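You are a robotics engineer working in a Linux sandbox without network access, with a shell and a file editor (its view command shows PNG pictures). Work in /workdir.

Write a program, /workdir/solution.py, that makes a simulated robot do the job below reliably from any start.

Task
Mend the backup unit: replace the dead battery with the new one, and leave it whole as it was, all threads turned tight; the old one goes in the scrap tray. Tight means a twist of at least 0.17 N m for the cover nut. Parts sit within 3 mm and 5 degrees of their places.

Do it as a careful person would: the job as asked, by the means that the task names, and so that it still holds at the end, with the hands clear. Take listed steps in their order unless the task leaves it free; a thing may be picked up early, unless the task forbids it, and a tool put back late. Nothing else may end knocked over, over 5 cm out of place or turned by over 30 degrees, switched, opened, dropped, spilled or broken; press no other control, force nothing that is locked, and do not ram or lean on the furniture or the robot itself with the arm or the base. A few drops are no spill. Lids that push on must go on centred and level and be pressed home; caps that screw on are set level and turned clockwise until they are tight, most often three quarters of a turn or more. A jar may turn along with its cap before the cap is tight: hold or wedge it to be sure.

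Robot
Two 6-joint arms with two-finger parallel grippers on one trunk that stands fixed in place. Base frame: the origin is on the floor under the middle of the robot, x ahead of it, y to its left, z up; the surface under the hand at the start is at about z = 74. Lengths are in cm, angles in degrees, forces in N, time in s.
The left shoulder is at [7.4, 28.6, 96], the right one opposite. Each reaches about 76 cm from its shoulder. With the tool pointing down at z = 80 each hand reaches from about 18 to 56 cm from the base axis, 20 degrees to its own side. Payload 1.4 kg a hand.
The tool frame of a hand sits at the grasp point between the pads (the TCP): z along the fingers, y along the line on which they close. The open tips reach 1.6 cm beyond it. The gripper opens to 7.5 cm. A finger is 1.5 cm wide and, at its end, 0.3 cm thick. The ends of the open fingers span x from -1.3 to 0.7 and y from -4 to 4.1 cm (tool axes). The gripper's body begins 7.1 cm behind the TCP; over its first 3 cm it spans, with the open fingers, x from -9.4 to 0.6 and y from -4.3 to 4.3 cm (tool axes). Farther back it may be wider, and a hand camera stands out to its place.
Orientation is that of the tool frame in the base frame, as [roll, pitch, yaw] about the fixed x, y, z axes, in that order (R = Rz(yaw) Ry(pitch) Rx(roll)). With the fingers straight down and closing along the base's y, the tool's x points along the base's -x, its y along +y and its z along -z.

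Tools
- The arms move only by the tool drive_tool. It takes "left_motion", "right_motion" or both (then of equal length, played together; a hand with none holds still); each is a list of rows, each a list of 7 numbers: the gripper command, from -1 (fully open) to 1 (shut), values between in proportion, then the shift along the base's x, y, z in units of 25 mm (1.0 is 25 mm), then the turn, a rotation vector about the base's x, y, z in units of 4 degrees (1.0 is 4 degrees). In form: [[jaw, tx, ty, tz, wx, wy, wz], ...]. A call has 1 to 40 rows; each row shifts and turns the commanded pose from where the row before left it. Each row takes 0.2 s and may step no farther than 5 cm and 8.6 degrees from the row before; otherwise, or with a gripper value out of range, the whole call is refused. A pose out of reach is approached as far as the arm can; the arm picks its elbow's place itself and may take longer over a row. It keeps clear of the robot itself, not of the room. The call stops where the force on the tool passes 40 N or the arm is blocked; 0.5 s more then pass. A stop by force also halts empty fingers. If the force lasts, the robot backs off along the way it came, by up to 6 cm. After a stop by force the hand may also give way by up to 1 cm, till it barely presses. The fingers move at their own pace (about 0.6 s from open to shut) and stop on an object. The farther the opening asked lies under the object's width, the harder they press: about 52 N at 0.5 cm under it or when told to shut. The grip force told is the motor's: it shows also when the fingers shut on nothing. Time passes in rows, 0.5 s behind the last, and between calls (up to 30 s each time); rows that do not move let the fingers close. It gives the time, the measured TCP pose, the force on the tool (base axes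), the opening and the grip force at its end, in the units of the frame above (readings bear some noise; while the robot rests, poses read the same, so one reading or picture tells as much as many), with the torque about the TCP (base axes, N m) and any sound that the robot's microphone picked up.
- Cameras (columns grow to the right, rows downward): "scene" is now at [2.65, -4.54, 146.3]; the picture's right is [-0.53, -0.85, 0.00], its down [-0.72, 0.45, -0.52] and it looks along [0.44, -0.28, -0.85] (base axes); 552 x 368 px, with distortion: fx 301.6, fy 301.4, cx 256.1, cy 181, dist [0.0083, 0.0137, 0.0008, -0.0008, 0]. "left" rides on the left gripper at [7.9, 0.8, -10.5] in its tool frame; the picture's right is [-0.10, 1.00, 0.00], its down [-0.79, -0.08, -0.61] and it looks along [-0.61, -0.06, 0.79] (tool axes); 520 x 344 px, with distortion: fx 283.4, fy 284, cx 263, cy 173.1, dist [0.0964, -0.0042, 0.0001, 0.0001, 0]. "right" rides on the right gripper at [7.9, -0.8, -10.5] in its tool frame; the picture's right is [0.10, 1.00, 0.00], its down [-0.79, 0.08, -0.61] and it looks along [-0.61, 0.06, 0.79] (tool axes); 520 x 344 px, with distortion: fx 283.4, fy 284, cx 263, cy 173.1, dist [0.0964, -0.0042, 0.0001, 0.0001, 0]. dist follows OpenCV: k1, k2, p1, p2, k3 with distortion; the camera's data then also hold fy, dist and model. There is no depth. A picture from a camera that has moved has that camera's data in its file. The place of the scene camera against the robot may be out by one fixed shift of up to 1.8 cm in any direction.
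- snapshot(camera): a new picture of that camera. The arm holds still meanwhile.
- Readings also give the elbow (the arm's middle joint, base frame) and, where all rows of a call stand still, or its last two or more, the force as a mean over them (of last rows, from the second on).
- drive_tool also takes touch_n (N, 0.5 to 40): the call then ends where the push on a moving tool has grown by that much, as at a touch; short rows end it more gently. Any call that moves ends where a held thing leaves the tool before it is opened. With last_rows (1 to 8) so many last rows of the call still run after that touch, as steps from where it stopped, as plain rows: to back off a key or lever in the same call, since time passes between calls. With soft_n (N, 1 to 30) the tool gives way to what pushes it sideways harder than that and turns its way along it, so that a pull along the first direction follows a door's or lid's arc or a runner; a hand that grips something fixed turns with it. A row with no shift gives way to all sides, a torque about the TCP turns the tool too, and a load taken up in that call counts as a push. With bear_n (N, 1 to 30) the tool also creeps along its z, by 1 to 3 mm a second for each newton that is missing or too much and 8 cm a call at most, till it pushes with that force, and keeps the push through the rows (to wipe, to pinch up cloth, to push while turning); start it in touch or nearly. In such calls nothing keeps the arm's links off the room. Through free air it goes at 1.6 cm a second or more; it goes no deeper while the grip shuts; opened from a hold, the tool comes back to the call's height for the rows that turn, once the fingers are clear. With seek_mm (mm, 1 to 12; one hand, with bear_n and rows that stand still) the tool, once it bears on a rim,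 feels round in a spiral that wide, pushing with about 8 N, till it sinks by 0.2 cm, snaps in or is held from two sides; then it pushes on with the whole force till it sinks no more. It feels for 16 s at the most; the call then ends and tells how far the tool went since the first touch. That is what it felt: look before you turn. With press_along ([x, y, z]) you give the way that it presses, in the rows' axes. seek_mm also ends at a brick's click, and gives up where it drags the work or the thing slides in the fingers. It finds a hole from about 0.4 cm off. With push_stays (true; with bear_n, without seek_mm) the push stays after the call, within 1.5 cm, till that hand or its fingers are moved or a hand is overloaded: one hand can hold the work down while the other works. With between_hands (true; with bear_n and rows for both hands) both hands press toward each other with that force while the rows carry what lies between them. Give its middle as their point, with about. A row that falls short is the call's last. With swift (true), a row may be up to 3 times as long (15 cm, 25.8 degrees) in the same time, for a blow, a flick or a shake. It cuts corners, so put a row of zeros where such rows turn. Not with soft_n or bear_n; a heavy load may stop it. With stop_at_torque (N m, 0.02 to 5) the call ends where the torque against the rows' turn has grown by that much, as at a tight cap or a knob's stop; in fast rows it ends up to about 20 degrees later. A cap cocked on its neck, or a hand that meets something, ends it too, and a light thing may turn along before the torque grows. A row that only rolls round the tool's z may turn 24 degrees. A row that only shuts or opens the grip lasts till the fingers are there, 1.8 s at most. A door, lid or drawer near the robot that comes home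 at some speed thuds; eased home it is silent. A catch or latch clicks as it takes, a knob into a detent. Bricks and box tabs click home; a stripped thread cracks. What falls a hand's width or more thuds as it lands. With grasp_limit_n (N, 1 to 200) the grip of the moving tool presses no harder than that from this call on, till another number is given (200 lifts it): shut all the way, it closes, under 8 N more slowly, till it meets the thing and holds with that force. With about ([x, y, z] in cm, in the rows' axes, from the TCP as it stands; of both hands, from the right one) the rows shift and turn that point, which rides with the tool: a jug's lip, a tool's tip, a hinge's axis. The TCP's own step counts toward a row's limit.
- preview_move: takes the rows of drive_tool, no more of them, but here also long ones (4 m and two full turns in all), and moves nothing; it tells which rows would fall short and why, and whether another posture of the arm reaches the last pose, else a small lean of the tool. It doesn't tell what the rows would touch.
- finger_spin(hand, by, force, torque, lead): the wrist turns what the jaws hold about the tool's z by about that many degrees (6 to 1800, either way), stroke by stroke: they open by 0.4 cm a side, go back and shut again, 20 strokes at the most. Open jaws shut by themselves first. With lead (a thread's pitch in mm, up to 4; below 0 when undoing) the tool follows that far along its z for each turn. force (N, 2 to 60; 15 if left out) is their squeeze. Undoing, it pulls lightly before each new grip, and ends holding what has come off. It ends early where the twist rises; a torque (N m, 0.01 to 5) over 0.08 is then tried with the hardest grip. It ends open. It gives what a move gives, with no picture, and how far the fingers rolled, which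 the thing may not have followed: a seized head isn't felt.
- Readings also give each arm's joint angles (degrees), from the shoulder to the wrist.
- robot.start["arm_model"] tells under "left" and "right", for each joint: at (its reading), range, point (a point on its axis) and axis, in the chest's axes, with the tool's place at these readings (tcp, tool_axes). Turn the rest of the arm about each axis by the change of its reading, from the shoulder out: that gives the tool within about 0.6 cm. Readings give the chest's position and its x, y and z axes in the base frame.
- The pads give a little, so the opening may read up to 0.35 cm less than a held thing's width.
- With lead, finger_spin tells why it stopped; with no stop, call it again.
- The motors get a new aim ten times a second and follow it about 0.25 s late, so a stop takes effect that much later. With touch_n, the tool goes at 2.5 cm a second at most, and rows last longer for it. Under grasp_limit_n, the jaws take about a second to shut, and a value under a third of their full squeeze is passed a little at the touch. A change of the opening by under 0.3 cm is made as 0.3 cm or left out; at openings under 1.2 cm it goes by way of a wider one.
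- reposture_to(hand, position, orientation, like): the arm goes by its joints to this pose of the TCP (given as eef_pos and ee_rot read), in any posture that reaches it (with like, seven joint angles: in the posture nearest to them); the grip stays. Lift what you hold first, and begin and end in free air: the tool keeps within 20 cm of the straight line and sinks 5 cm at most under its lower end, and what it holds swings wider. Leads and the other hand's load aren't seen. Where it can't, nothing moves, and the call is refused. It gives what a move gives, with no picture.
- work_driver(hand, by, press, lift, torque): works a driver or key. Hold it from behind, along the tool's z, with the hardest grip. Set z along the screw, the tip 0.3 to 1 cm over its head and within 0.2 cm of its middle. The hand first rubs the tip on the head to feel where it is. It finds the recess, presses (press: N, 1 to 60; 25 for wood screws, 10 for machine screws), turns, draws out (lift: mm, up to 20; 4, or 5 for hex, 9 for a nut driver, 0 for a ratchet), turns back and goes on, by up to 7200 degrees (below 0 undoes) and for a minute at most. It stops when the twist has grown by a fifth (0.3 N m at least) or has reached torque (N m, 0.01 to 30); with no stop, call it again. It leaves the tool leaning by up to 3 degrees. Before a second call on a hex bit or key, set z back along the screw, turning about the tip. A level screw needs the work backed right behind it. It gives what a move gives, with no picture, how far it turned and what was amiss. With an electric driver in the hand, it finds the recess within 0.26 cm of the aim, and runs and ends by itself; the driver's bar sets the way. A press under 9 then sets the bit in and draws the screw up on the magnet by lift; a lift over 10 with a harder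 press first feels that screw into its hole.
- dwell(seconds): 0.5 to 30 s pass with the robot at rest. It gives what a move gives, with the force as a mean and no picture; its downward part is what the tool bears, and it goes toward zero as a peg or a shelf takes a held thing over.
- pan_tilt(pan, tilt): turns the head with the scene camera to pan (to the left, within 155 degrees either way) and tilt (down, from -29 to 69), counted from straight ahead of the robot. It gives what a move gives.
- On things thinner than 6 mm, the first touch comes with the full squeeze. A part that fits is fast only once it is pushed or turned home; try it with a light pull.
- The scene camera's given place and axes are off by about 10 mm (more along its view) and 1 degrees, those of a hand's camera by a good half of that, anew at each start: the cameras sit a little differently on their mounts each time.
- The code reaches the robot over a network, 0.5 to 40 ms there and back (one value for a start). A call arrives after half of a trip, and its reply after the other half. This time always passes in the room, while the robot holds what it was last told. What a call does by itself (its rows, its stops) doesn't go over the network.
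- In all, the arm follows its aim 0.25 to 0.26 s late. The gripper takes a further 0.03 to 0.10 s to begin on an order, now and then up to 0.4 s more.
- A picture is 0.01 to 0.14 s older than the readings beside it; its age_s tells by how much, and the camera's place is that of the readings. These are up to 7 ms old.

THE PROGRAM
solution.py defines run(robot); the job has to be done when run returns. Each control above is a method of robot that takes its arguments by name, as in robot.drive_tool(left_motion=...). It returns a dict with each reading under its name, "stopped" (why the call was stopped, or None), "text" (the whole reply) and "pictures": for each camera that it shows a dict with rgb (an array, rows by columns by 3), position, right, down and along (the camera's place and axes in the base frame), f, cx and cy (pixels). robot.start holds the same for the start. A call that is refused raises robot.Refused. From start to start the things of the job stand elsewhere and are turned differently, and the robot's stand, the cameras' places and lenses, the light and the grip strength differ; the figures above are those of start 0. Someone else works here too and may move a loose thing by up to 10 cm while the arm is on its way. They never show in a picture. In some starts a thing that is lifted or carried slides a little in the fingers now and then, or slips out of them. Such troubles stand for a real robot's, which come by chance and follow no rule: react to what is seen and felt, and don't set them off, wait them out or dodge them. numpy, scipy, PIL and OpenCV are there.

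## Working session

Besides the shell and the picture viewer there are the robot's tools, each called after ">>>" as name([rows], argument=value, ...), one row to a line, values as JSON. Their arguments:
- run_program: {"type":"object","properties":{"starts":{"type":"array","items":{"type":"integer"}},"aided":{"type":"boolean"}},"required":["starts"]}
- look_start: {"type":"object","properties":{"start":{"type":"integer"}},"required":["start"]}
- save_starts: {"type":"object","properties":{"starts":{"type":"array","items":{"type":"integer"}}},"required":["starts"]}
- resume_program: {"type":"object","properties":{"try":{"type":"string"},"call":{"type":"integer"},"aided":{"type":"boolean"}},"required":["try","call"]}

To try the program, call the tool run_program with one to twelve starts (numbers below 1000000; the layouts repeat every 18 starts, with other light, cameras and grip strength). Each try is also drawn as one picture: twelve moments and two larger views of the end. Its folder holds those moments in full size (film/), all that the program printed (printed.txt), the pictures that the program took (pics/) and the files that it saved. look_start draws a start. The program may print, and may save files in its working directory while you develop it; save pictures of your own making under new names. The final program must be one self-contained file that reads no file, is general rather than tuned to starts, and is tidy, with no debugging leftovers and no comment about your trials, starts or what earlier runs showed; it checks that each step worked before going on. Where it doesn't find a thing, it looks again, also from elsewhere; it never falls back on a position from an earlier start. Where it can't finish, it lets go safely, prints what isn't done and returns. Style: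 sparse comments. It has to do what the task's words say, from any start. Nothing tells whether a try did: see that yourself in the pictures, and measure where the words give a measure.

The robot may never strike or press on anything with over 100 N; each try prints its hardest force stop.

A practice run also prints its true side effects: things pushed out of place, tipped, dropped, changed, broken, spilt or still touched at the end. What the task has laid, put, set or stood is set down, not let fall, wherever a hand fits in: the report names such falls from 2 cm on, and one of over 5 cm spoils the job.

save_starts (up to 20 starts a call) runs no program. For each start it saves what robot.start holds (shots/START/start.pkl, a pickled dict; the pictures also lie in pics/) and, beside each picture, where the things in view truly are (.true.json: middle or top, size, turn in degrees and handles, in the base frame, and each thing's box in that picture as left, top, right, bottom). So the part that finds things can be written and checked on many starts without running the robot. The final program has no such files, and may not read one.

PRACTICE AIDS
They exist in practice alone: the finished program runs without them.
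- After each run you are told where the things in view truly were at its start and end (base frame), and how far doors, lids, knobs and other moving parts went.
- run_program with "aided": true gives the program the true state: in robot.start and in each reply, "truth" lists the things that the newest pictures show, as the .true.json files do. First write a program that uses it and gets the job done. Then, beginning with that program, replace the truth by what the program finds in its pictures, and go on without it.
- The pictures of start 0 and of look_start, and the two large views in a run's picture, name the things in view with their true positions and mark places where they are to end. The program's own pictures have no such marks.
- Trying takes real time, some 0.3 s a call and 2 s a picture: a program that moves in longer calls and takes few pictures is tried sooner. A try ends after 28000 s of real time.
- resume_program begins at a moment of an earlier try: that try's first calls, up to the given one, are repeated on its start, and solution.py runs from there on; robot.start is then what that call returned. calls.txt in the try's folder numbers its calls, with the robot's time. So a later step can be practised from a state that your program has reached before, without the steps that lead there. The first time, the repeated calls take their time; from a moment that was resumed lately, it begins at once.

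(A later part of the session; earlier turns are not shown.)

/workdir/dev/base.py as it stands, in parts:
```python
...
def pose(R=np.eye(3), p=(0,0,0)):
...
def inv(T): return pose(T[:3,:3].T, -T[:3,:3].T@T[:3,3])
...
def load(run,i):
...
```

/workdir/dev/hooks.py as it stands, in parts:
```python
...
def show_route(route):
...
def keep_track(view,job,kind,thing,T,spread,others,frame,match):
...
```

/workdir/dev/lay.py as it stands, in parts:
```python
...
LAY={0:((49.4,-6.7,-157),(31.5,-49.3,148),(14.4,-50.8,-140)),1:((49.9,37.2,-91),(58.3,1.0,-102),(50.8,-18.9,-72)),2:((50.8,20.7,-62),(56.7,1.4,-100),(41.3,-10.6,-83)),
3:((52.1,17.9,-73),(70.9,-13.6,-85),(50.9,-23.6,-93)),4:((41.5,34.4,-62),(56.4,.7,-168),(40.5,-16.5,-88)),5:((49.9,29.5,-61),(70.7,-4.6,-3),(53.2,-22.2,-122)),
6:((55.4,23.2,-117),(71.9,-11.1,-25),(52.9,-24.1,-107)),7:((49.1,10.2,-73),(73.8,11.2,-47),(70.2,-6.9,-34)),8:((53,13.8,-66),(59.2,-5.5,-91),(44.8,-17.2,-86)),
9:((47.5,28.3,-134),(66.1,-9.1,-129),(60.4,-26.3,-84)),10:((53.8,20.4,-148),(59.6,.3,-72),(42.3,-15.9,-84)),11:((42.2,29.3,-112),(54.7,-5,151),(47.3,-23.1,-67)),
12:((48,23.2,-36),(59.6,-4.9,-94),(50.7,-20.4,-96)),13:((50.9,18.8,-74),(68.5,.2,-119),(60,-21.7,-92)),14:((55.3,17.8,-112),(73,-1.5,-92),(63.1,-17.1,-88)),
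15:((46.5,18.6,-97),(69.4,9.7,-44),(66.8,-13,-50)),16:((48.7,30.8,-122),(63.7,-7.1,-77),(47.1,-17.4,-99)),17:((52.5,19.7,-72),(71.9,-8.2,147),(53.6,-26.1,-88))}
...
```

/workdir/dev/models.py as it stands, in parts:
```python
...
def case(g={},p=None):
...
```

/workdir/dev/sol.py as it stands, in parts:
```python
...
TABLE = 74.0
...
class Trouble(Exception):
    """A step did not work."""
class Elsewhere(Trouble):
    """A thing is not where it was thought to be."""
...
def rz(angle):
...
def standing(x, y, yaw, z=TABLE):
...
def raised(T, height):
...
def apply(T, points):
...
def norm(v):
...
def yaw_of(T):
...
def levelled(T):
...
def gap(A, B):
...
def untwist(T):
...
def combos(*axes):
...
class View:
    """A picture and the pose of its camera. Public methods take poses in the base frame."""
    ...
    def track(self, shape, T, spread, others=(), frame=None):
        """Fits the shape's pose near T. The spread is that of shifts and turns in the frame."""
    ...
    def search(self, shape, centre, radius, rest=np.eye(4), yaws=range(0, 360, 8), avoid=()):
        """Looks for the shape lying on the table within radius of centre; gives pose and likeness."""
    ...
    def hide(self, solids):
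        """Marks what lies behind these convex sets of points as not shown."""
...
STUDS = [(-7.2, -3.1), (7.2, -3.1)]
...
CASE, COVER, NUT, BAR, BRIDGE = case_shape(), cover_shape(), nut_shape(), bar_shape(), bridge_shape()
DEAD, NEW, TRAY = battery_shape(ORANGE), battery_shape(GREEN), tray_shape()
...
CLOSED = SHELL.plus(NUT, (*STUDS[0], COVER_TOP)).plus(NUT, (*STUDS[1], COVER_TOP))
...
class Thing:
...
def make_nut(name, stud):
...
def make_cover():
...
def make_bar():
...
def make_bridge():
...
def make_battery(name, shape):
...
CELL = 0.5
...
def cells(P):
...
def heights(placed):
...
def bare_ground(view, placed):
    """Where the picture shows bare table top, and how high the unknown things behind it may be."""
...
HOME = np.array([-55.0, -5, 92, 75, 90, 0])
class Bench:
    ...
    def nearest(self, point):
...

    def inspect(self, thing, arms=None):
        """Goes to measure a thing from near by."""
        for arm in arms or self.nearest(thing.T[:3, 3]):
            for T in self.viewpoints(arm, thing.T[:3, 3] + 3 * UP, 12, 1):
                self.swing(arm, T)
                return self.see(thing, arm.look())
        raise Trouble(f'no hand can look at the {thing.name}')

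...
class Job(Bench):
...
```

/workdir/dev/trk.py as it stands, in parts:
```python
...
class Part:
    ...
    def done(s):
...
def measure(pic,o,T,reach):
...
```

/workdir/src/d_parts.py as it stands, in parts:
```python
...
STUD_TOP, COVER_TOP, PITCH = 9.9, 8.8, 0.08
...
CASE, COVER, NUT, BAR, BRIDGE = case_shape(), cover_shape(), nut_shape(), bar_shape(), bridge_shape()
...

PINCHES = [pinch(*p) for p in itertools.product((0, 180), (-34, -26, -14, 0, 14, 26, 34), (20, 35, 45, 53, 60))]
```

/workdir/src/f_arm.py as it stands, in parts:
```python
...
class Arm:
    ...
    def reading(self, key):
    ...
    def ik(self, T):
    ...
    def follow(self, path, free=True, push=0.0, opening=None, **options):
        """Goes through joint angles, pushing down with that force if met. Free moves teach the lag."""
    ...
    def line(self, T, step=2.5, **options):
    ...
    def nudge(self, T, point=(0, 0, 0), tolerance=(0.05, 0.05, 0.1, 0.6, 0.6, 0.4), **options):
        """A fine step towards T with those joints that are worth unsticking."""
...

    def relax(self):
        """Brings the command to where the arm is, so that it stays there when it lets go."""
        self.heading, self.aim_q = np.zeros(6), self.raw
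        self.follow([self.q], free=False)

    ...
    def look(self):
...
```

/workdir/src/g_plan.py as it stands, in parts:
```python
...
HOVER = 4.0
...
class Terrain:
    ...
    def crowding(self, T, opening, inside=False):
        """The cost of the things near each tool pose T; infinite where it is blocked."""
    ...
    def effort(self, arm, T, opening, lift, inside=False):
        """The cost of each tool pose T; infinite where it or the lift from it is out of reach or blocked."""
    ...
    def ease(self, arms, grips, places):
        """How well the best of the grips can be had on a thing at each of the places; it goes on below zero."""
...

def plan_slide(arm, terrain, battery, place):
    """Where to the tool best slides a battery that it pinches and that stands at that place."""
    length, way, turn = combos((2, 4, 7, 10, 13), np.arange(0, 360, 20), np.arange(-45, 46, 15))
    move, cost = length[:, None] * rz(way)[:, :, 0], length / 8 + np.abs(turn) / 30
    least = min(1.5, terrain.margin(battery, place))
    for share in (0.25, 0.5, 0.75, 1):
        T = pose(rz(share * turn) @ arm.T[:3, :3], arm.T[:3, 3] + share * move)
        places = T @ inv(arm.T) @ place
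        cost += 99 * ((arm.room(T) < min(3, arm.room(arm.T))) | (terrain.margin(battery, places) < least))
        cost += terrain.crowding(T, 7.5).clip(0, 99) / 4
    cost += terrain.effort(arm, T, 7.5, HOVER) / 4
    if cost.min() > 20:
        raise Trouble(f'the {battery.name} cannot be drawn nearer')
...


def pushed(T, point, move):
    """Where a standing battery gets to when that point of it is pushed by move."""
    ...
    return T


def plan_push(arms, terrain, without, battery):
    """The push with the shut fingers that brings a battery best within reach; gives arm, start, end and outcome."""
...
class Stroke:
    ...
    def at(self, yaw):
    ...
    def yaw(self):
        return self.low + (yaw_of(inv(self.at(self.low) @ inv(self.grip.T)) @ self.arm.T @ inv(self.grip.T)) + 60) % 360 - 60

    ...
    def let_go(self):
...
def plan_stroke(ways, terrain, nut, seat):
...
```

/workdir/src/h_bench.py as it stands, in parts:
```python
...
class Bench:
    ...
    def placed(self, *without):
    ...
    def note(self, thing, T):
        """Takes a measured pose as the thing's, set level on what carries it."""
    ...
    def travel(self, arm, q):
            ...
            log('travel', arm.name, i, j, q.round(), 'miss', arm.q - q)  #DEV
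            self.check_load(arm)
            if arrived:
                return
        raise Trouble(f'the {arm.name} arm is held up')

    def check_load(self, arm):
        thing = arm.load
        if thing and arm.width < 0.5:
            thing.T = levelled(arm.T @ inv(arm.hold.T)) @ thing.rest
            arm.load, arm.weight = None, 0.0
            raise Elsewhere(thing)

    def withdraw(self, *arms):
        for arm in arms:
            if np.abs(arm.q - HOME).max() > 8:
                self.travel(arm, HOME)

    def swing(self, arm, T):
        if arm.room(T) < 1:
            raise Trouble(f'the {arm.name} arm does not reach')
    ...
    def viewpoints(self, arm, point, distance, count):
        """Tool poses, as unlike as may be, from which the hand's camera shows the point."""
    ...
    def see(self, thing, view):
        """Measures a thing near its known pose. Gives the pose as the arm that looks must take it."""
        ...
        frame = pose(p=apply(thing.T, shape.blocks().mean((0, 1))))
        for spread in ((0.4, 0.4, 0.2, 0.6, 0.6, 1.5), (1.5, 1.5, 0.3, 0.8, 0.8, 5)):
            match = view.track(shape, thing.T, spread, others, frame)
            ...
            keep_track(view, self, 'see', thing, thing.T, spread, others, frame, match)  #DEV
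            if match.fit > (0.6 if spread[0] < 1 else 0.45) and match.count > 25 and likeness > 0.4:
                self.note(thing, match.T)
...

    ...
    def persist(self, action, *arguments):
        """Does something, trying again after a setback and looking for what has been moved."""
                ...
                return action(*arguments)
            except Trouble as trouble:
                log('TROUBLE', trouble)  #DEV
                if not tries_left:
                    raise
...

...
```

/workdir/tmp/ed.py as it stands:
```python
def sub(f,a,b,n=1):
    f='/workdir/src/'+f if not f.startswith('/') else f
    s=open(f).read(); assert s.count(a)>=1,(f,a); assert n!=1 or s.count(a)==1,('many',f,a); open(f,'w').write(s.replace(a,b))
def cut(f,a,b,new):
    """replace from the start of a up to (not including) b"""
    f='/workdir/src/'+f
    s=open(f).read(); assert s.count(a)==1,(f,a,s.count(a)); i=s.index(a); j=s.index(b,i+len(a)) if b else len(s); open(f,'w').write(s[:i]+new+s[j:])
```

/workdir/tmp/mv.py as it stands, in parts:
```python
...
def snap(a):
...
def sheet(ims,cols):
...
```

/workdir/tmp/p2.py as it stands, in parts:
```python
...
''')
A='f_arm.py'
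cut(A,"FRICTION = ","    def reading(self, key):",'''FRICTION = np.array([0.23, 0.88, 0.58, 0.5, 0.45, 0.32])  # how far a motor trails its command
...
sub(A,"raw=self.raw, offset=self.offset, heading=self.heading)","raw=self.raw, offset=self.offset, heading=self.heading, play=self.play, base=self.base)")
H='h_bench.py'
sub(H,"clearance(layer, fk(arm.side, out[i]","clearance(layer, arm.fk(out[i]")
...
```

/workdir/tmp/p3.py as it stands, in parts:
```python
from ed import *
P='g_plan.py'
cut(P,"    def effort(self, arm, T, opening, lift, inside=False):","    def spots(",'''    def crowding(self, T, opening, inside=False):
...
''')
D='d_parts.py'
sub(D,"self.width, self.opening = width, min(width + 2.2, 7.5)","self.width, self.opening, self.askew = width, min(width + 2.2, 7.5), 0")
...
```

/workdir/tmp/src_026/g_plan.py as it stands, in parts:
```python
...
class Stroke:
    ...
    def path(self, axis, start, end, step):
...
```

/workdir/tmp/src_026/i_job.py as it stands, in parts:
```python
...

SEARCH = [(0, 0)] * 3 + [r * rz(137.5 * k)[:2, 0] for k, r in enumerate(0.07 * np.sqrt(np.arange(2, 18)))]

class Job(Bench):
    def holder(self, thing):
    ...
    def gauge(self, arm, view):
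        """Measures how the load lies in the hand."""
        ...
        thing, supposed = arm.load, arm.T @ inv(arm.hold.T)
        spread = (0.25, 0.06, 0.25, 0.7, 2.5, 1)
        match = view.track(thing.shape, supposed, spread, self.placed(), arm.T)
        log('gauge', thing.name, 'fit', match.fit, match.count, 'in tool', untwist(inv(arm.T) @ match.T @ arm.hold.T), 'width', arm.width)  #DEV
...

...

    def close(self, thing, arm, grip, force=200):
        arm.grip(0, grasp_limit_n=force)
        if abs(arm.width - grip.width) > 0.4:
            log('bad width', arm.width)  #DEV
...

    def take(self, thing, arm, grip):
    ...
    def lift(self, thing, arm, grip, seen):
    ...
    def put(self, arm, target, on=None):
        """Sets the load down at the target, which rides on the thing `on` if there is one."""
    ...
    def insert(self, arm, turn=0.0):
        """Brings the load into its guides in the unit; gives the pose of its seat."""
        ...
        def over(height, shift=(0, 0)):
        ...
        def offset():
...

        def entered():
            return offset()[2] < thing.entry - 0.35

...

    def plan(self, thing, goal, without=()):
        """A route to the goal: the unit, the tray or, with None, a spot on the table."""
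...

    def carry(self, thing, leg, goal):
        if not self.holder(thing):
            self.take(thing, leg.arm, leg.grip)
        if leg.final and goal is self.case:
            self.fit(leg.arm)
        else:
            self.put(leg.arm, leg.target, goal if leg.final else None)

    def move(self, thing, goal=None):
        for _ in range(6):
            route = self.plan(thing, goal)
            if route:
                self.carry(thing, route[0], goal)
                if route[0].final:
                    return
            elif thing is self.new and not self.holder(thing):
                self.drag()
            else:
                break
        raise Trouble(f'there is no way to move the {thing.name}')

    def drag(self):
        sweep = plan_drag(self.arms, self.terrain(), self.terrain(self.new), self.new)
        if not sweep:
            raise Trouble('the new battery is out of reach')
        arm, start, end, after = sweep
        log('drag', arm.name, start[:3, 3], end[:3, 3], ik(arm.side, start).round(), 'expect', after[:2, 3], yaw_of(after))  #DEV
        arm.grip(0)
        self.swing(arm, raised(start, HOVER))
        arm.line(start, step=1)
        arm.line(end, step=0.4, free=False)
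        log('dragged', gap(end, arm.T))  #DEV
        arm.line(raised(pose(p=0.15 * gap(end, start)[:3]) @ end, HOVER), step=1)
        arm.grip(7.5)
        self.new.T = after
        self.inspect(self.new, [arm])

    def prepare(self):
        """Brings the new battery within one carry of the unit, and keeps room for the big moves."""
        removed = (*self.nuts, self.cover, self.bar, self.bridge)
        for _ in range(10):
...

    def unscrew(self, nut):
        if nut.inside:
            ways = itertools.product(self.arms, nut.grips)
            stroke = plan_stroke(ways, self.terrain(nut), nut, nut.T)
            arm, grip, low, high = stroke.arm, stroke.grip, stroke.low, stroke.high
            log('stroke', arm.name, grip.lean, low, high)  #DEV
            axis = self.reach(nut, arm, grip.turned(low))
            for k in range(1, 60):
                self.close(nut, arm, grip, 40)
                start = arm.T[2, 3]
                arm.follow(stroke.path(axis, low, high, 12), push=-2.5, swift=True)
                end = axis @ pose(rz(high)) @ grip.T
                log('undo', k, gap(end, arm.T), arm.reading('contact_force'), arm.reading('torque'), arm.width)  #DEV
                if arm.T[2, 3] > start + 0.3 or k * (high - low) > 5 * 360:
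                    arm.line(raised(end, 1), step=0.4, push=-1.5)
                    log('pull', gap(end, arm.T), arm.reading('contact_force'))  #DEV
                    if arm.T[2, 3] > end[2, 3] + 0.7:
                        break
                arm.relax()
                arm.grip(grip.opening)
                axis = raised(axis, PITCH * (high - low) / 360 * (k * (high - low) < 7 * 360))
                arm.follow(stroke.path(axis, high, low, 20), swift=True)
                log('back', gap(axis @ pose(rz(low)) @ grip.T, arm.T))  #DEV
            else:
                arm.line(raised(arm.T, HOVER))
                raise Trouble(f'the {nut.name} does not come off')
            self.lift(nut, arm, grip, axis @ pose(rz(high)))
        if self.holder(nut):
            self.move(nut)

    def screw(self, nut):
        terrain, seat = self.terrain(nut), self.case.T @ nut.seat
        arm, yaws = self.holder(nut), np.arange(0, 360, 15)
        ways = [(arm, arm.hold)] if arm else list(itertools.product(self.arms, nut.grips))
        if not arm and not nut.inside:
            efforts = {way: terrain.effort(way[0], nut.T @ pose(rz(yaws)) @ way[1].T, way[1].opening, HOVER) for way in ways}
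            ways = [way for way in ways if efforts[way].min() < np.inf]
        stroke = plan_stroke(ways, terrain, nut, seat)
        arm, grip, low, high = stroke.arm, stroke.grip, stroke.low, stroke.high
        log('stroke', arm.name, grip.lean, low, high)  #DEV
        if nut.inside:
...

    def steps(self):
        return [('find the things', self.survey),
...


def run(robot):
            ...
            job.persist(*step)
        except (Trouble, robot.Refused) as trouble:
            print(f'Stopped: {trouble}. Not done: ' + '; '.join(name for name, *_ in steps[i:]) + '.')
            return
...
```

```bash
cd /workdir/tmp && cat > p4.py <<'E'
from ed import *
sub('d_parts.py',"(20, 35, 45, 53, 60))]","(35, 45, 53, 60))]")
sub('g_plan.py',"return self.low + (yaw_of(inv(self.at(self.low) @ inv(self.grip.T)) @ self.arm.T @ inv(self.grip.T)) + 60) % 360 - 60",
 "return self.low + (yaw_of(inv(self.axis) @ self.arm.T @ inv(self.grip.T)) - self.low + 60) % 360 - 60")
H='h_bench.py'
sub(H,"        for spread in ((0.4, 0.4, 0.2, 0.6, 0.6, 1.5), (1.5, 1.5, 0.3, 0.8, 0.8, 5)):","        least = 0.28 if thing is self.tray else 0.42\n        for spread, fit in (((0.4, 0.4, 0.2, 0.6, 0.6, 1.5), 0.6), ((1.5, 1.5, 0.3, 0.8, 0.8, 5), least)):")
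sub(H,"if match.fit > (0.6 if spread[0] < 1 else 0.45) and","if match.fit > fit and")
cut(H,"    def check_load(self, arm):","    def withdraw(",'''    def check_load(self, arm):
        """Raises if the load has left the fingers."""
        thing = arm.load
        if thing and arm.width < 0.5:
            place = arm.T @ inv(arm.hold.T)
            arm.load, arm.weight = None, 0.0
            off_seat = gap(self.case.T @ thing.seat, place)
            thing.inside = norm(off_seat[:2]) < 0.6 and off_seat[2] < thing.lift + 1
            thing.T = self.case.T @ thing.seat if thing.inside else levelled(place) @ thing.rest
            log('DROPPED', thing.name, off_seat)  #DEV
            arm.relax()
            raise Trouble(f'the {thing.name} slipped back') if thing.inside else Elsewhere(thing)

''')
J='i_job.py'
cut(J,"        spread = (0.25, 0.06, 0.25, 0.7, 2.5, 1)\n","    def close(",'''        for spread, fit in (((0.25, 0.06, 0.25, 0.7, 2.5, 1), 0.55), ((0.8, 0.08, 0.8, 1, 9, 1.5), 0.4)):
            match = view.track(thing.shape, supposed, spread, self.placed(), arm.T)
            log('gauge', thing.name, 'fit', match.fit, match.count, 'in tool', untwist(inv(arm.T) @ match.T @ arm.hold.T), 'width', arm.width)  #DEV
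            keep_track(view, self, 'gauge', thing, supposed, spread, self.placed(), arm.T, match)  #DEV
            if match.fit > fit:
                arm.hold.T = inv(match.T) @ arm.T
                return

    def reach(self, thing, arm, grip):
        """Brings the open fingers round the thing; gives its measured pose."""
        arm.grip(grip.opening)
        self.swing(arm, raised(thing.T @ grip.T, HOVER))
        seen = self.see(thing, arm.look())
        if thing.shape is NUT and not thing.inside:
            seen = pose(arm.T[:3, :3] @ grip.T[:3, :3].T, seen[:3, 3])
        T = seen @ grip.T
        if min(arm.room(T), arm.room(raised(T, HOVER))) < 1:
            raise Trouble(f'the {thing.name} is out of reach')
        if norm(gap(arm.T, T)[:2]) > 0.25:
            arm.line(raised(T, HOVER - 0.7))
        arm.settle(T, 0.15)
        log('reach', thing.name, gap(arm.T, T))  #DEV
        if norm(gap(arm.T, T)[:3]) > 0.6:
            arm.line(raised(T, HOVER))
            raise Trouble(f'the fingers are held off the {thing.name}')
        return seen

''')
sub('f_arm.py',"    def relax(self):",'''    def settle(self, T, within):
        for _ in range(4):
            miss = norm(gap(self.T, T)[:3])
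            if miss > 0.5:
                self.line(T, step=1)
            elif miss > within:
                self.nudge(T)

    def relax(self):''')
sub(J,"        if abs(arm.width - grip.width) > 0.4:","        if not (3.9 if grip.askew else grip.width - 0.4) < arm.width < grip.width + (0.9 if grip.askew else 0.4):")
sub(J,'''        self.check_load(arm)
        self.let_go(arm, HOVER)
        self.note(thing, thing.T)''','''        self.check_load(arm)
        if arm.T[2, 3] > T[2, 3] + 1.5:
            arm.line(raised(T, HOVER + 1))
            self.bare[cells(apply(target, thing.points))] = False
            raise Elsewhere(on) if on else Trouble(f'something lies under the {thing.name}')
        self.let_go(arm, HOVER)
        self.note(thing, thing.T)''')
cut(J,"        def entered():","    def plan(self",'''        def measure():
            view = arm.look()
            self.gauge(arm, view)
            return seat if thing is self.cover else self.see(self.case, view) @ thing.seat @ spin

        def entered():
            return offset()[2] < thing.entry - 0.35 and norm(offset()[:2]) < 0.6

        drift, seat = np.zeros(2), measure()
        for k, shift in enumerate(SEARCH):
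            if min(arm.room(over(0)), arm.room(over(thing.entry + 1))) < 0.5:
                raise Trouble(f'the seat of the {thing.name} is out of reach')
            arm.line(over(thing.entry + 0.9, shift), step=1)
            if k % 3 == 0:
                seat = measure()
            for _ in range(4):
                arm.nudge(over(thing.entry + 0.5, shift), point)
                log('nudged', offset())  #DEV
                if norm(offset()[:2] - shift) < 0.05:
                    break
            log('above', thing.name, k, shift, offset())  #DEV
            arm.line(over(thing.entry - 0.5, shift - drift), step=0.3, push=1)
            log('landed', offset(), arm.reading('contact_force'))  #DEV
            if not entered():
                drift = np.clip(drift + 0.7 * (offset()[:2] - shift), -0.3, 0.3)
                ring = [r * rz(60 * i)[:2, 0] for i, r in enumerate([*np.linspace(0.05, 0.25, 12), 0.15, 0])]
                arm.follow(arm.ik(np.array([over(thing.entry - 0.4, shift + s) for s in ring])), push=1)
                log('rubbed', offset(), arm.reading('contact_force'))  #DEV
            self.check_load(arm)
            if entered():
                return pose(p=[*offset()[:2], 0]) @ seat
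            if offset()[2] > thing.entry + 0.9:
                break
            if offset()[2] < thing.entry - 0.2:
                arm.line(over(thing.entry + 0.5, offset()[:2]), step=1, free=False)
        arm.line(over(thing.lift, offset()[:2]), step=1, free=False)
        raise Trouble(f'the {thing.name} does not go in')

    def fit(self, arm):
        thing = arm.load
        T = self.insert(arm) @ arm.hold.T
        arm.line(raised(T, 0.2), step=0.4, push=1)
        for push in (3, 6, 11) if thing is self.bridge else (3, 6):
            arm.line(T, push=push + thing.weight / 2)
            log('press', thing.name, push, gap(T, arm.T), arm.reading('contact_force'))  #DEV
        self.check_load(arm)
        if arm.T[2, 3] > T[2, 3] + 0.35:
            arm.line(raised(T, thing.lift), step=1, free=False)
            raise Trouble(f'the {thing.name} does not go home')
        self.let_go(arm, HOVER)
        thing.inside = True
        self.note(self.case, self.case.T)
        if not self.seated(thing, arm):
            raise Trouble(f'the {thing.name} does not sit right')

    def seated(self, thing, arm):
        """Whether the part, just let go, is seen to sit in its place."""
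        there = False
        for T in [None, *self.viewpoints(arm, thing.T[:3, 3], 10, 2)]:
            if T is not None:
                self.swing(arm, T)
            view, seat = arm.look(), self.case.T @ thing.seat
            with contextlib.suppress(Elsewhere):
                seat = self.see(self.case, view) @ thing.seat
            match = view.track(thing.shape, seat, (0.3, 0.3, 0.3, 2, 2, 2), self.placed(thing))
            miss = untwist(inv(seat) @ match.T)
            log('seat', thing.name, match.fit, miss)  #DEV
            keep_track(view, self, 'seat', thing, seat, (0.3, 0.3, 0.3, 2, 2, 2), self.placed(thing), seat, match)  #DEV
            if match.fit > 0.4 and norm(miss[:2]) < 0.4 and miss[2] < 0.25 and norm(miss[3:5]) < 3.5:
                return True
            there |= match.fit > 0.3
        if not there:
            thing.inside = False
            raise Elsewhere(thing)
        return False

''')
cut(J,"    def carry(self, thing, leg, goal):","    def prepare(self):",'''    def carry(self, thing, leg, goal):
        arm, fitting = leg.arm, leg.final and goal is self.case
        blind = fitting and thing is self.cover  # the cover in the hand hides the unit
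        if not arm.load:
            if blind:
                self.swing(arm, raised(leg.target @ leg.grip.T, HOVER))
                self.see(self.case, arm.look())
            self.take(thing, arm, leg.grip)
        if not fitting:
            return self.put(arm, leg.target, goal if leg.final else None)
        try:
            self.fit(arm)
        except Trouble:
            if blind and arm.load:
                self.move(thing)
            raise

    def move(self, thing, goal=None):
        for _ in range(8):
            route = self.plan(thing, goal)
            if route:
                self.carry(thing, route[0], goal)
                if route[0].final:
                    return
            elif thing is self.new and not self.holder(thing) and not thing.inside:
                self.draw_nearer()
            else:
                break
        raise Trouble(f'there is no way to move the {thing.name}')

    def draw_nearer(self):
        """Slides the new battery nearer by one end, or pushes it round till that can be done."""
        battery, terrain = self.new, self.terrain(self.new)
        ways = list(itertools.product(self.arms, PINCHES))
        costs = [terrain.effort(arm, battery.T[None] @ grip.T, grip.opening, HOVER)[0] + grip.cost for arm, grip in ways]
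        if min(costs) < np.inf:
            arm, grip = ways[np.argmin(costs)]
            log('pinch', arm.name, grip.askew, grip.lean, min(costs), arm.ik(battery.T @ grip.T).round())  #DEV
            self.reach(battery, arm, grip)
            self.close(battery, arm, grip, 30)
            tip = pose(p=apply(arm.T, [0, 0, 1]))
            righted = grip.askew * np.clip((grip.width - arm.width) / (grip.width - 4.2), 0, 1)
            battery.T = levelled(tip @ pose(rz(righted)) @ inv(tip) @ battery.T)
            slide = plan_slide(self.arms, arm, terrain, battery)
            log('slide', arm.width, righted, slide and gap(arm.T, slide[0]))  #DEV
            if slide:
                arm.line(raised(slide[0], 0.2), step=0.8, free=False)
                battery.T = levelled(arm.T @ inv(slide[0]) @ slide[1])
            arm.relax()
            arm.grip(7.5)
        else:
            arm, start, end, after = plan_push(self.arms, self.terrain(), terrain, battery)
            log('push', arm.name, start[:3, 3], end[:3, 3], arm.ik(start).round(), 'expect', after[:2, 3], yaw_of(after))  #DEV
            planned_for = battery.T
            arm.grip(0)
            self.swing(arm, raised(start, HOVER + 1))
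            self.see(battery, arm.look())
            if norm(untwist(inv(planned_for) @ battery.T) / [1, 1, 1, 5, 5, 5]) > 1.2:
                return
            start, end, after = (battery.T @ inv(planned_for) @ T for T in (start, end, after))
            arm.settle(start, 0.4)
            arm.line(end, step=0.4, free=False)
            log('pushed', gap(end, arm.T), arm.reading('contact_force'))  #DEV
            battery.T = after
            arm.line(start, step=1)
        arm.line(raised(arm.T, HOVER + 1), step=1)
        self.persist(self.inspect, battery)

''')
sub(J,"                self.drag()\n        else:\n            raise Trouble('the new battery is out of reach')","                self.draw_nearer()\n        else:\n            raise Trouble('the new battery is out of reach')")
cut('g_plan.py',"def plan_slide(","def pushed(",'''def plan_slide(arms, arm, terrain, battery):
    """Where to the tool best slides the battery that it pinches, and where the battery then stands."""
    length, way, turn = combos((2, 4, 7, 10, 13), np.arange(0, 360, 20), np.arange(-45, 46, 15))
    move, cost = length[:, None] * rz(way)[:, :, 0], length / 8 + np.abs(turn) / 30
    margin, room = min(1.5, terrain.margin(battery, battery.T)), min(3, arm.room(arm.T))
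    for share in (0.25, 0.5, 0.75, 1):
        T = pose(rz(share * turn) @ arm.T[:3, :3], arm.T[:3, 3] + share * move)
        places = T @ inv(arm.T) @ battery.T
        cost += terrain.crowding(T, 6) / 4
        cost[(arm.room(T) < room) | (terrain.margin(battery, places) < margin)] = np.inf
    cost += terrain.effort(arm, T, 7.5, HOVER + 1) / 4
    k = np.flatnonzero(cost < np.inf)
    if len(k):
        i = k[np.argmin(cost[k] - terrain.ease(arms, battery.grips, places[k]))]
        return T[i], places[i]


''')
cut(J,"    def unscrew(self, nut):","    def steps(self):",'''    def unscrew(self, nut):
        if nut.inside:
            stroke = plan_stroke(itertools.product(self.arms, nut.grips), self.terrain(nut), nut, nut.T)
            arm, grip, span = stroke.arm, stroke.grip, stroke.high - stroke.low
            log('stroke', arm.name, grip.lean, stroke.low, stroke.high, stroke.best)  #DEV
            stroke.axis = self.reach(nut, arm, grip.turned(stroke.low))
            for turned in range(span, 12 * 360, span):
                self.close(nut, arm, grip, 40)
                start, end = arm.T[2, 3], stroke.at(stroke.high)
                stroke.turn(stroke.high, 12, push=-2.5)
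                log('undo', turned, gap(end, arm.T), arm.reading('contact_force'), arm.reading('torque'), arm.width)  #DEV
                if arm.T[2, 3] > start + 0.3 or turned > 5.5 * 360:
                    arm.line(raised(end, 1), step=0.4, push=-1.5)
                    log('pull', gap(end, arm.T), arm.reading('contact_force'))  #DEV
                    if arm.T[2, 3] > end[2, 3] + 0.8:
                        break
                stroke.let_go()
                stroke.axis = raised(stroke.axis, PITCH * span / 360 * (turned < 6.5 * 360))
                stroke.turn(stroke.low, 20)
                log('back', gap(stroke.at(stroke.low), arm.T))  #DEV
            else:
                arm.line(raised(arm.T, HOVER))
                raise Trouble(f'the {nut.name} does not come off')
            self.lift(nut, arm, grip, stroke.axis @ pose(rz(stroke.high)))
        self.move(nut)

    def start_nut(self, nut):
        """Brings the nut onto its stud, or the fingers round it if it is there; gives the stroke to turn it."""
        terrain, arm, yaws = self.terrain(nut), self.holder(nut), np.arange(0, 360, 15)
        ways = [(arm, arm.hold)] if arm else list(itertools.product(self.arms, nut.grips))
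        if not arm and not nut.inside:
            places = nut.T @ pose(rz(yaws))
            efforts = {(a, g): terrain.effort(a, places @ g.T, g.opening, HOVER) for a, g in ways}
            ways = [way for way in ways if efforts[way].min() < np.inf]
        stroke = plan_stroke(ways, terrain, nut, self.case.T @ nut.seat)
        arm, grip = stroke.arm, stroke.grip
        log('stroke', arm.name, grip.lean, stroke.low, stroke.high, stroke.best)  #DEV
        if nut.inside:
            stroke.axis = self.reach(nut, arm, grip.turned(stroke.best))
            return stroke
        if not arm.load:
            nut.T = places[efforts[arm, grip].argmin()]
            self.take(nut, arm, grip)
        stroke.axis, stroke.grip = raised(self.insert(arm, stroke.best) @ pose(rz(-stroke.best)), 0.5), arm.hold
        arm.load, arm.weight, nut.inside = None, 0.0, True
        self.note(self.case, self.case.T)
        return stroke

    def screw(self, nut):
        stroke = self.start_nut(nut)
        arm, turned, force, firm, tight = stroke.arm, 0, 30, False, False
        while not tight and turned < 9 * 360:
            self.close(nut, arm, stroke.grip, force)
            start = stroke.yaw()
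            if firm:
                stroke.turn(start - 10, 2, push=2.5)
                tight, firm, force = abs(arm.reading('torque')[2]) > TIGHT, False, min(force + 4, 50)
            else:
                firm = not stroke.turn(stroke.low, 12, push=2.5, stop_at_torque=0.3) or abs(arm.reading('torque')[2]) > TIGHT
            log('do', turned, firm, tight, gap(stroke.at(stroke.yaw()), arm.T), arm.reading('contact_force'), arm.reading('torque'), arm.width)  #DEV
            gain = max(start - stroke.yaw(), 20)
            turned += gain
            stroke.let_go()
            if not tight:
                stroke.axis = raised(stroke.axis, -PITCH * gain / 360 * (turned < 6.5 * 360))
                stroke.turn(stroke.best if firm else stroke.high, 20)
        arm.line(raised(arm.T, HOVER), step=1)
        if not self.seated(nut, arm):
            self.unscrew(nut)
            raise Trouble(f'the {nut.name} does not run down')
        if not tight:
            raise Trouble(f'the {nut.name} does not get tight')

    def stand_down(self):
        """Sets down whatever is held and takes the hands away."""
        for arm in self.arms:
            with contextlib.suppress(Trouble):
                if arm.load:
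                    self.move(arm.load)
            with contextlib.suppress(Trouble):
                if arm.load:
                    arm.line(raised(arm.T, TABLE - (arm.T @ inv(arm.hold.T))[2, 3]), step=1, free=False, touch_n=10)
                    self.let_go(arm, HOVER)
                self.withdraw(arm)

''')
sub(J,"SEARCH = ","TIGHT = 0.36  # N m as read, well over what the job asks plus the joints' friction\nSEARCH = ")
sub(J,'''        except (Trouble, robot.Refused) as trouble:
''','''        except Trouble as trouble:
            job.stand_down()
''')
E
python p4.py && cd .. && python build.py lib && sed -n 1,60p dev/base.py
```

```text
1931 lines
import numpy as np, pickle, os, time
from scipy.spatial.transform import Rotation as Ro
np.set_printoptions(precision=2, suppress=True, linewidth=170)
FLIP = np.diag([-1., 1, -1])
def rot(v): return Ro.from_rotvec(v, degrees=True).as_matrix()
def rvec(R): return Ro.from_matrix(R).as_rotvec(degrees=True)
def Rx(a): return rot([a,0,0])
def Ry(a): return rot([0,a,0])
def Rz(a): return rot([0,0,a])
def R_of(rpy): return Ro.from_euler('xyz', rpy, degrees=True).as_matrix()
def down(yaw, pitch=0): return Rz(yaw) @ Ry(-pitch) @ FLIP
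def pose(R=np.eye(3), p=(0,0,0)):
    T=np.eye(4); T[:3,:3]=R; T[:3,3]=p; return T
def inv(T): return pose(T[:3,:3].T, -T[:3,:3].T@T[:3,3])
def app(T,P): return np.asarray(P,float)@T[:3,:3].T+T[:3,3]
SG={'left':1,'right':-1}
LIM=np.array([[-148,173],[-88,118],[2,175],[-88,88],[2,178],[-118,118]],float)
def fk(h,q):
    s=SG[h]; A=Rz(-s*q[0]); p=np.array([6,30*s,96.])+A@[2,0,0]
    A=A@Ry(q[1]); p=p+A@[0,0,26.4]
    A=A@Ry(q[2]-90); p=p+A@[24.5,0,6]
    A=A@Ry(q[3]-90); p=p+A@[0,0,-7.4]
    A=A@Rx(s*(q[4]-90))@Rz(s*q[5])@FLIP
    return pose(A,p+A@[4.4,0,16.63])
def ik(h,T):
    s=SG[h]; R=T[:3,:3]; W=T[:3,3]-R@[4.4,0,16.63]-[6,30*s,96]
    psi=np.degrees(np.arctan2(W[1],W[0]))
    ph,a,b=Ro.from_matrix(Rz(-psi)@R@FLIP).as_euler('YXZ',degrees=True)
    r=np.hypot(W[0],W[1])-2+7.4*np.sin(np.radians(ph)); z=W[2]+7.4*np.cos(np.radians(ph))
    L1,L2=26.4,np.hypot(24.5,6); d=np.hypot(r,z)
    c=(d*d-L1*L1-L2*L2)/(2*L1*L2)
    if abs(c)>1: return None
    e=np.arccos(c); q2=np.degrees(np.arctan2(r,z)-np.arctan2(L2*np.sin(e),L1+L2*np.cos(e)))
    q3=np.degrees(e+np.arctan2(6,24.5))
    return np.array([-s*psi,q2,q3,ph+180-q2-q3,90+s*a,s*b])
def ok(h,T,m=3):
    q=ik(h,T)
    return q is not None and (q>LIM[:,0]+m).all() and (q<LIM[:,1]-m).all() and q[2]>13.8+15
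def campose(p): return pose(np.array([p['right'],p['down'],p['along']]).T, p['position'])
class Dev:
    def __init__(s, robot, verbose=True):
        s.robot=robot; s.r=dict(robot.start); s.log=[]; s.v=verbose; s.truth=robot.start.get('truth'); s.jaw={}
        for h in SG: s.jaw[h]=1. if s.r.get(h+'_grip_force',0)>5 else 1-2*s.r.get(h+'_width',7.5)/7.5
    def T(s,h): return pose(R_of(s.r[h+'_ee_rot']), s.r[h+'_eef_pos'])
    def q(s,h): return np.delete(s.r[h+'_joint angles'],2)
    def call(s,name,h=None,**k):
        r=getattr(s.robot,name)(**k)
        s.r.update(r); s.truth=r.get('truth',s.truth)
        if s.v and h:
            known=('clock','left','right','chest','head')
            extra=[l for l in r['text'].split('\n') if not l.startswith(known)]
            print(name, {a:b for a,b in k.items() if 'motion' not in a}, 't',r.get('clock'), r.get(h+'_eef_pos'), r.get(h+'_ee_rot'),'F',r.get(h+'_contact_force'),'M',r.get(h+'_torque'),'w',r.get(h+'_width'),r.get(h+'_grip_force'), extra)
        return r
    def rel(s,h,d=(0,0,0),w=(0,0,0),jaw=None,n=None,still=0,step=3,astep=6,**k):
        if jaw is not None: s.jaw[h]=jaw
        d=np.array(d,float); w=np.array(w,float)
        n=n or int(max(np.linalg.norm(d)/step,np.linalg.norm(w)/astep))+1
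        rows=[[float(x) for x in [s.jaw[h],*(d/n/2.5),*(w/n/4)]]]*n+[[float(s.jaw[h]),0,0,0,0,0,0]]*still
        return s.call('drive_tool',h,**{h+'_motion':rows},**k)
    def go(s,h,T,**k):
```

```bash
cd /workdir/tmp && cat > p5.py <<'E'
from ed import *
sub('i_job.py',"""        for _ in range(8):
            route = self.plan(thing, goal)
""","""        for _ in range(8):
            if not (goal or thing.inside or self.holder(thing)):
                return
            route = self.plan(thing, goal)
""")
sub('h_bench.py',"""    def inspect(self, thing, arms=None):""","""    def inspect(self, thing):""")
sub('h_bench.py',"""        for arm in arms or self.nearest(thing.T[:3, 3]):""","""        for arm in self.nearest(thing.T[:3, 3]):""")
sub('i_job.py',"""        arm.line(raised(arm.T, HOVER + 1), step=1)
        self.persist(""","""        arm.line(raised(arm.T, HOVER + 1), step=1)
        arm.grip(7.5)
        self.persist(""")
E
python p5.py && cd .. && python build.py lib && cd tmp && cat > off.py <<'E'
from mv import *
from lay import LAY
import sol
sol.log=lambda *a:None
class A(Arm):
    def __init__(s,n):
        s.name=n; s.side=1 if n=='left' else -1; s.offset=np.zeros(6); s.play=np.zeros(6); s.base=np.eye(4); s.load=None; s.raw=HOME
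def view(st):
    if st in (0,1,3,6,7,9,13,16): return snap(f'20:{st}:3')
    if st in (4,12): return snap(f'26:{st}:1')
    v=View(pickle.load(open(f'/workdir/runs/006_start{st}/snap005.pkl','rb'))['pic'])
    v.hide([np.array([[x,s*y,z] for x in (14,34) for y in (38,47) for z in (101,125)],float) for s in (1,-1)]); return v
def job(st):
    j=Job.__new__(Job); j.arms=[A('left'),A('right')]
    j.case,j.tray=Thing('backup unit',CASE),Thing('scrap tray',TRAY)
    j.nuts=[make_nut(f'{side} nut',stud) for side,stud in zip(('left','right'),STUDS)]
    j.cover,j.bar,j.bridge=make_cover(),make_bar(),make_bridge(); j.dead,j.new=make_battery('dead battery',DEAD),make_battery('new battery',NEW)
    for p in (*j.nuts,j.cover,j.bar,j.bridge,j.dead): p.inside=True
    j.things=[j.case,j.tray,*j.nuts,j.cover,j.bar,j.bridge,j.dead,j.new]
    U,N,Tr=(standing(*p) for p in LAY[st]); j.note(j.case,U); j.new.T=N; j.tray.T=Tr
    f=f'/workdir/tmp/ground{st}.pkl'
    if not os.path.exists(f):
        v=view(st); T,s=v.search(CLOSED,U[:3,3],5); v.camera[:3,3]-=T[:3,3]-U[:3,3]
        pickle.dump(bare_ground(v,j.placed()),open(f,'wb'))
    j.bare,j.clutter=pickle.load(open(f,'rb')); return j
def fetch(j,out):
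    for k in range(8):
        r=j.plan(j.new,j.case) or j.plan(j.new,j.case,(*j.nuts,j.cover,j.bar,j.bridge))
        if r: out.append(show_route(r)); return True
        b=j.new; terrain=j.terrain(b); ways=list(itertools.product(j.arms,PINCHES))
        costs=[terrain.effort(a,b.T[None]@g.T,g.opening,HOVER)[0]+g.cost for a,g in ways]
        if min(costs)<np.inf:
            a,g=ways[np.argmin(costs)]; a.raw=a.ik(b.T@g.T); s=plan_slide(j.arms,a,terrain,b)
            out.append(f'pinch {a.name} {g.askew} {g.lean} c{min(costs):.1f} {a.raw.round()} slide {s and gap(a.T,s[0]).round()[[0,1,5]]}')
            if not s: return False
            b.T=s[1]
        else:
            try: a,s,e,b.T=plan_push(j.arms,j.terrain(),terrain,b)
            except Trouble as t: out.append(str(t)); return False
            out.append(f'push {a.name} {s[:2,3].round()} {(e-s)[:2,3].round(1)} -> {b.T[:2,3].round(1)} {yaw_of(b.T):.0f}')
    return False
if __name__=='__main__':
    for st in map(int,sys.argv[1:]):
        j=job(st); out=[]; t=time.time(); ok=fetch(j,out); print('==',st,ok,'t%.0f'%(time.time()-t)); [print('   ',o) for o in out]
E
grep -n "snap . scene" ../runs/026_start4/log.txt; export OMP_NUM_THREADS=1; timeout 550 python off.py 0 1 2 3 4 5 6 7 8 9 10 11 12 13 14 15 16 17
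```

```text
1934 lines
2:2 1 snap 0 scene
9:17 14 snap 1 scene
== 0 True t0
    r x0.0 yaw180 lean20 ->(49,-5,-157) c2.0
== 1 True t3
    r x3.0 yaw180 lean40 ->(42,16,-150) c10.6 ; l x0.0 yaw180 lean10 ->(48,37,-91) c10.6
== 2 True t2
    r x0.0 yaw180 lean40 ->(39,8,-90) c10.0 ; l x0.0 yaw-0 lean10 ->(49,20,-62) c10.0
== 3 False t1
    push right [ 65. -10.] [3.5 0.3] -> [ 71.9 -13.8] -93
    the new battery is out of reach
== 4 True t4
    r x0.0 yaw180 lean40 ->(39,8,-90) c8.3 ; l x0.0 yaw-0 lean10 ->(40,33,-62) c8.3
== 5 True t2
    r x-3.0 yaw-0 lean55 ->(52,10,15) c11.6 ; l x0.0 yaw-0 lean20 ->(48,28,-61) c11.6
== 6 True t2
    r x-3.0 yaw-0 lean60 ->(46,6,105) c15.1 ; l x0.0 yaw180 lean10 ->(53,24,-117) c15.1
== 7 True t3
    l x-3.0 yaw-0 lean60 ->(51,46,-15) c13.0 ; l x0.0 yaw-0 lean20 ->(47,10,-73) c13.0
== 8 True t3
    r x-1.5 yaw180 lean55 ->(39,6,-90) c11.9 ; l x0.0 yaw-0 lean20 ->(51,13,-66) c11.9
== 9 True t3
    r x3.0 yaw180 lean40 ->(48,6,-165) c10.7 ; l x0.0 yaw180 lean20 ->(46,30,-134) c10.7
== 10 True t3
    l x-1.5 yaw-0 lean40 ->(38,36,90) c12.0 ; l x0.0 yaw180 lean10 ->(53,22,-148) c12.0
== 11 True t0
    l x0.0 yaw180 lean40 ->(40,30,-112) c3.0
== 12 True t0
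    pinch right -14 45 c3.3 [ 14.  61.  63.  27.  53. -48.] slide [-10.   0.   0.]
    l x0.0 yaw-0 lean30 ->(47,21,-36) c3.1
== 13 True t3
    pinch right -34 53 c5.2 [24. 70. 54.  3. 88. -2.] slide [-13.   0.   0.]
    r x0.0 yaw180 lean30 ->(48,-2,-75) c10.5 ; l x0.0 yaw-0 lean20 ->(49,18,-74) c10.5
== 14 False t0
    the new battery is out of reach
== 15 True t2
    l x0.0 yaw-0 lean55 ->(36,40,75) c10.1 ; l x0.0 yaw-0 lean10 ->(44,19,-97) c10.1
== 16 True t3
    pinch left 14 53 c4.3 [ 25.  74.  45.  15.  60. -25.] slide [-10.   8.  15.]
    l x0.0 yaw-0 lean30 ->(46,6,-120) c9.3 ; l x0.0 yaw180 lean10 ->(47,32,-122) c9.3
== 17 True t3
    pinch right 26 60 c5.5 [ 26.  72.  54.  -1. 118.  18.] slide [-12.  -4.  15.]
    r x0.0 yaw180 lean40 ->(48,-2,-75) c10.0 ; l x0.0 yaw-0 lean20 ->(50,19,-72) c10.0
```

```bash
cd /workdir/tmp && cat > mp.py <<'E'
from off import *
def mapim(j,sc=3):
    h=heights(j.placed()); im=np.zeros(j.bare.shape+(3,),'u1'); im[j.bare]=(60,110,60)
    c=j.clutter>0; im[c]=np.c_[0*j.clutter[c],0*j.clutter[c],80+6*j.clutter[c]]
    im[h>0]=np.c_[120+12*h[h>0],120+12*h[h>0],100+0*h[h>0]]
    for x in range(0,115,10): im[int(x/CELL),::4]=200
    for y in range(-80,85,10): im[::4,int((y+85)/CELL)]=200
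    return cv2.resize(im[40:200,60:290][::-1,::-1],None,fx=sc,fy=sc,interpolation=0)
if __name__=='__main__':
    ims=[]
    for st in map(int,sys.argv[1:]):
        m=mapim(job(st)); ims+=[m,cv2.resize(view(st).picture['rgb'][:,:,::-1],m.shape[1::-1])]
    sheet(ims,2)
E
python mp.py 3 14
```

```text
(no output)
```

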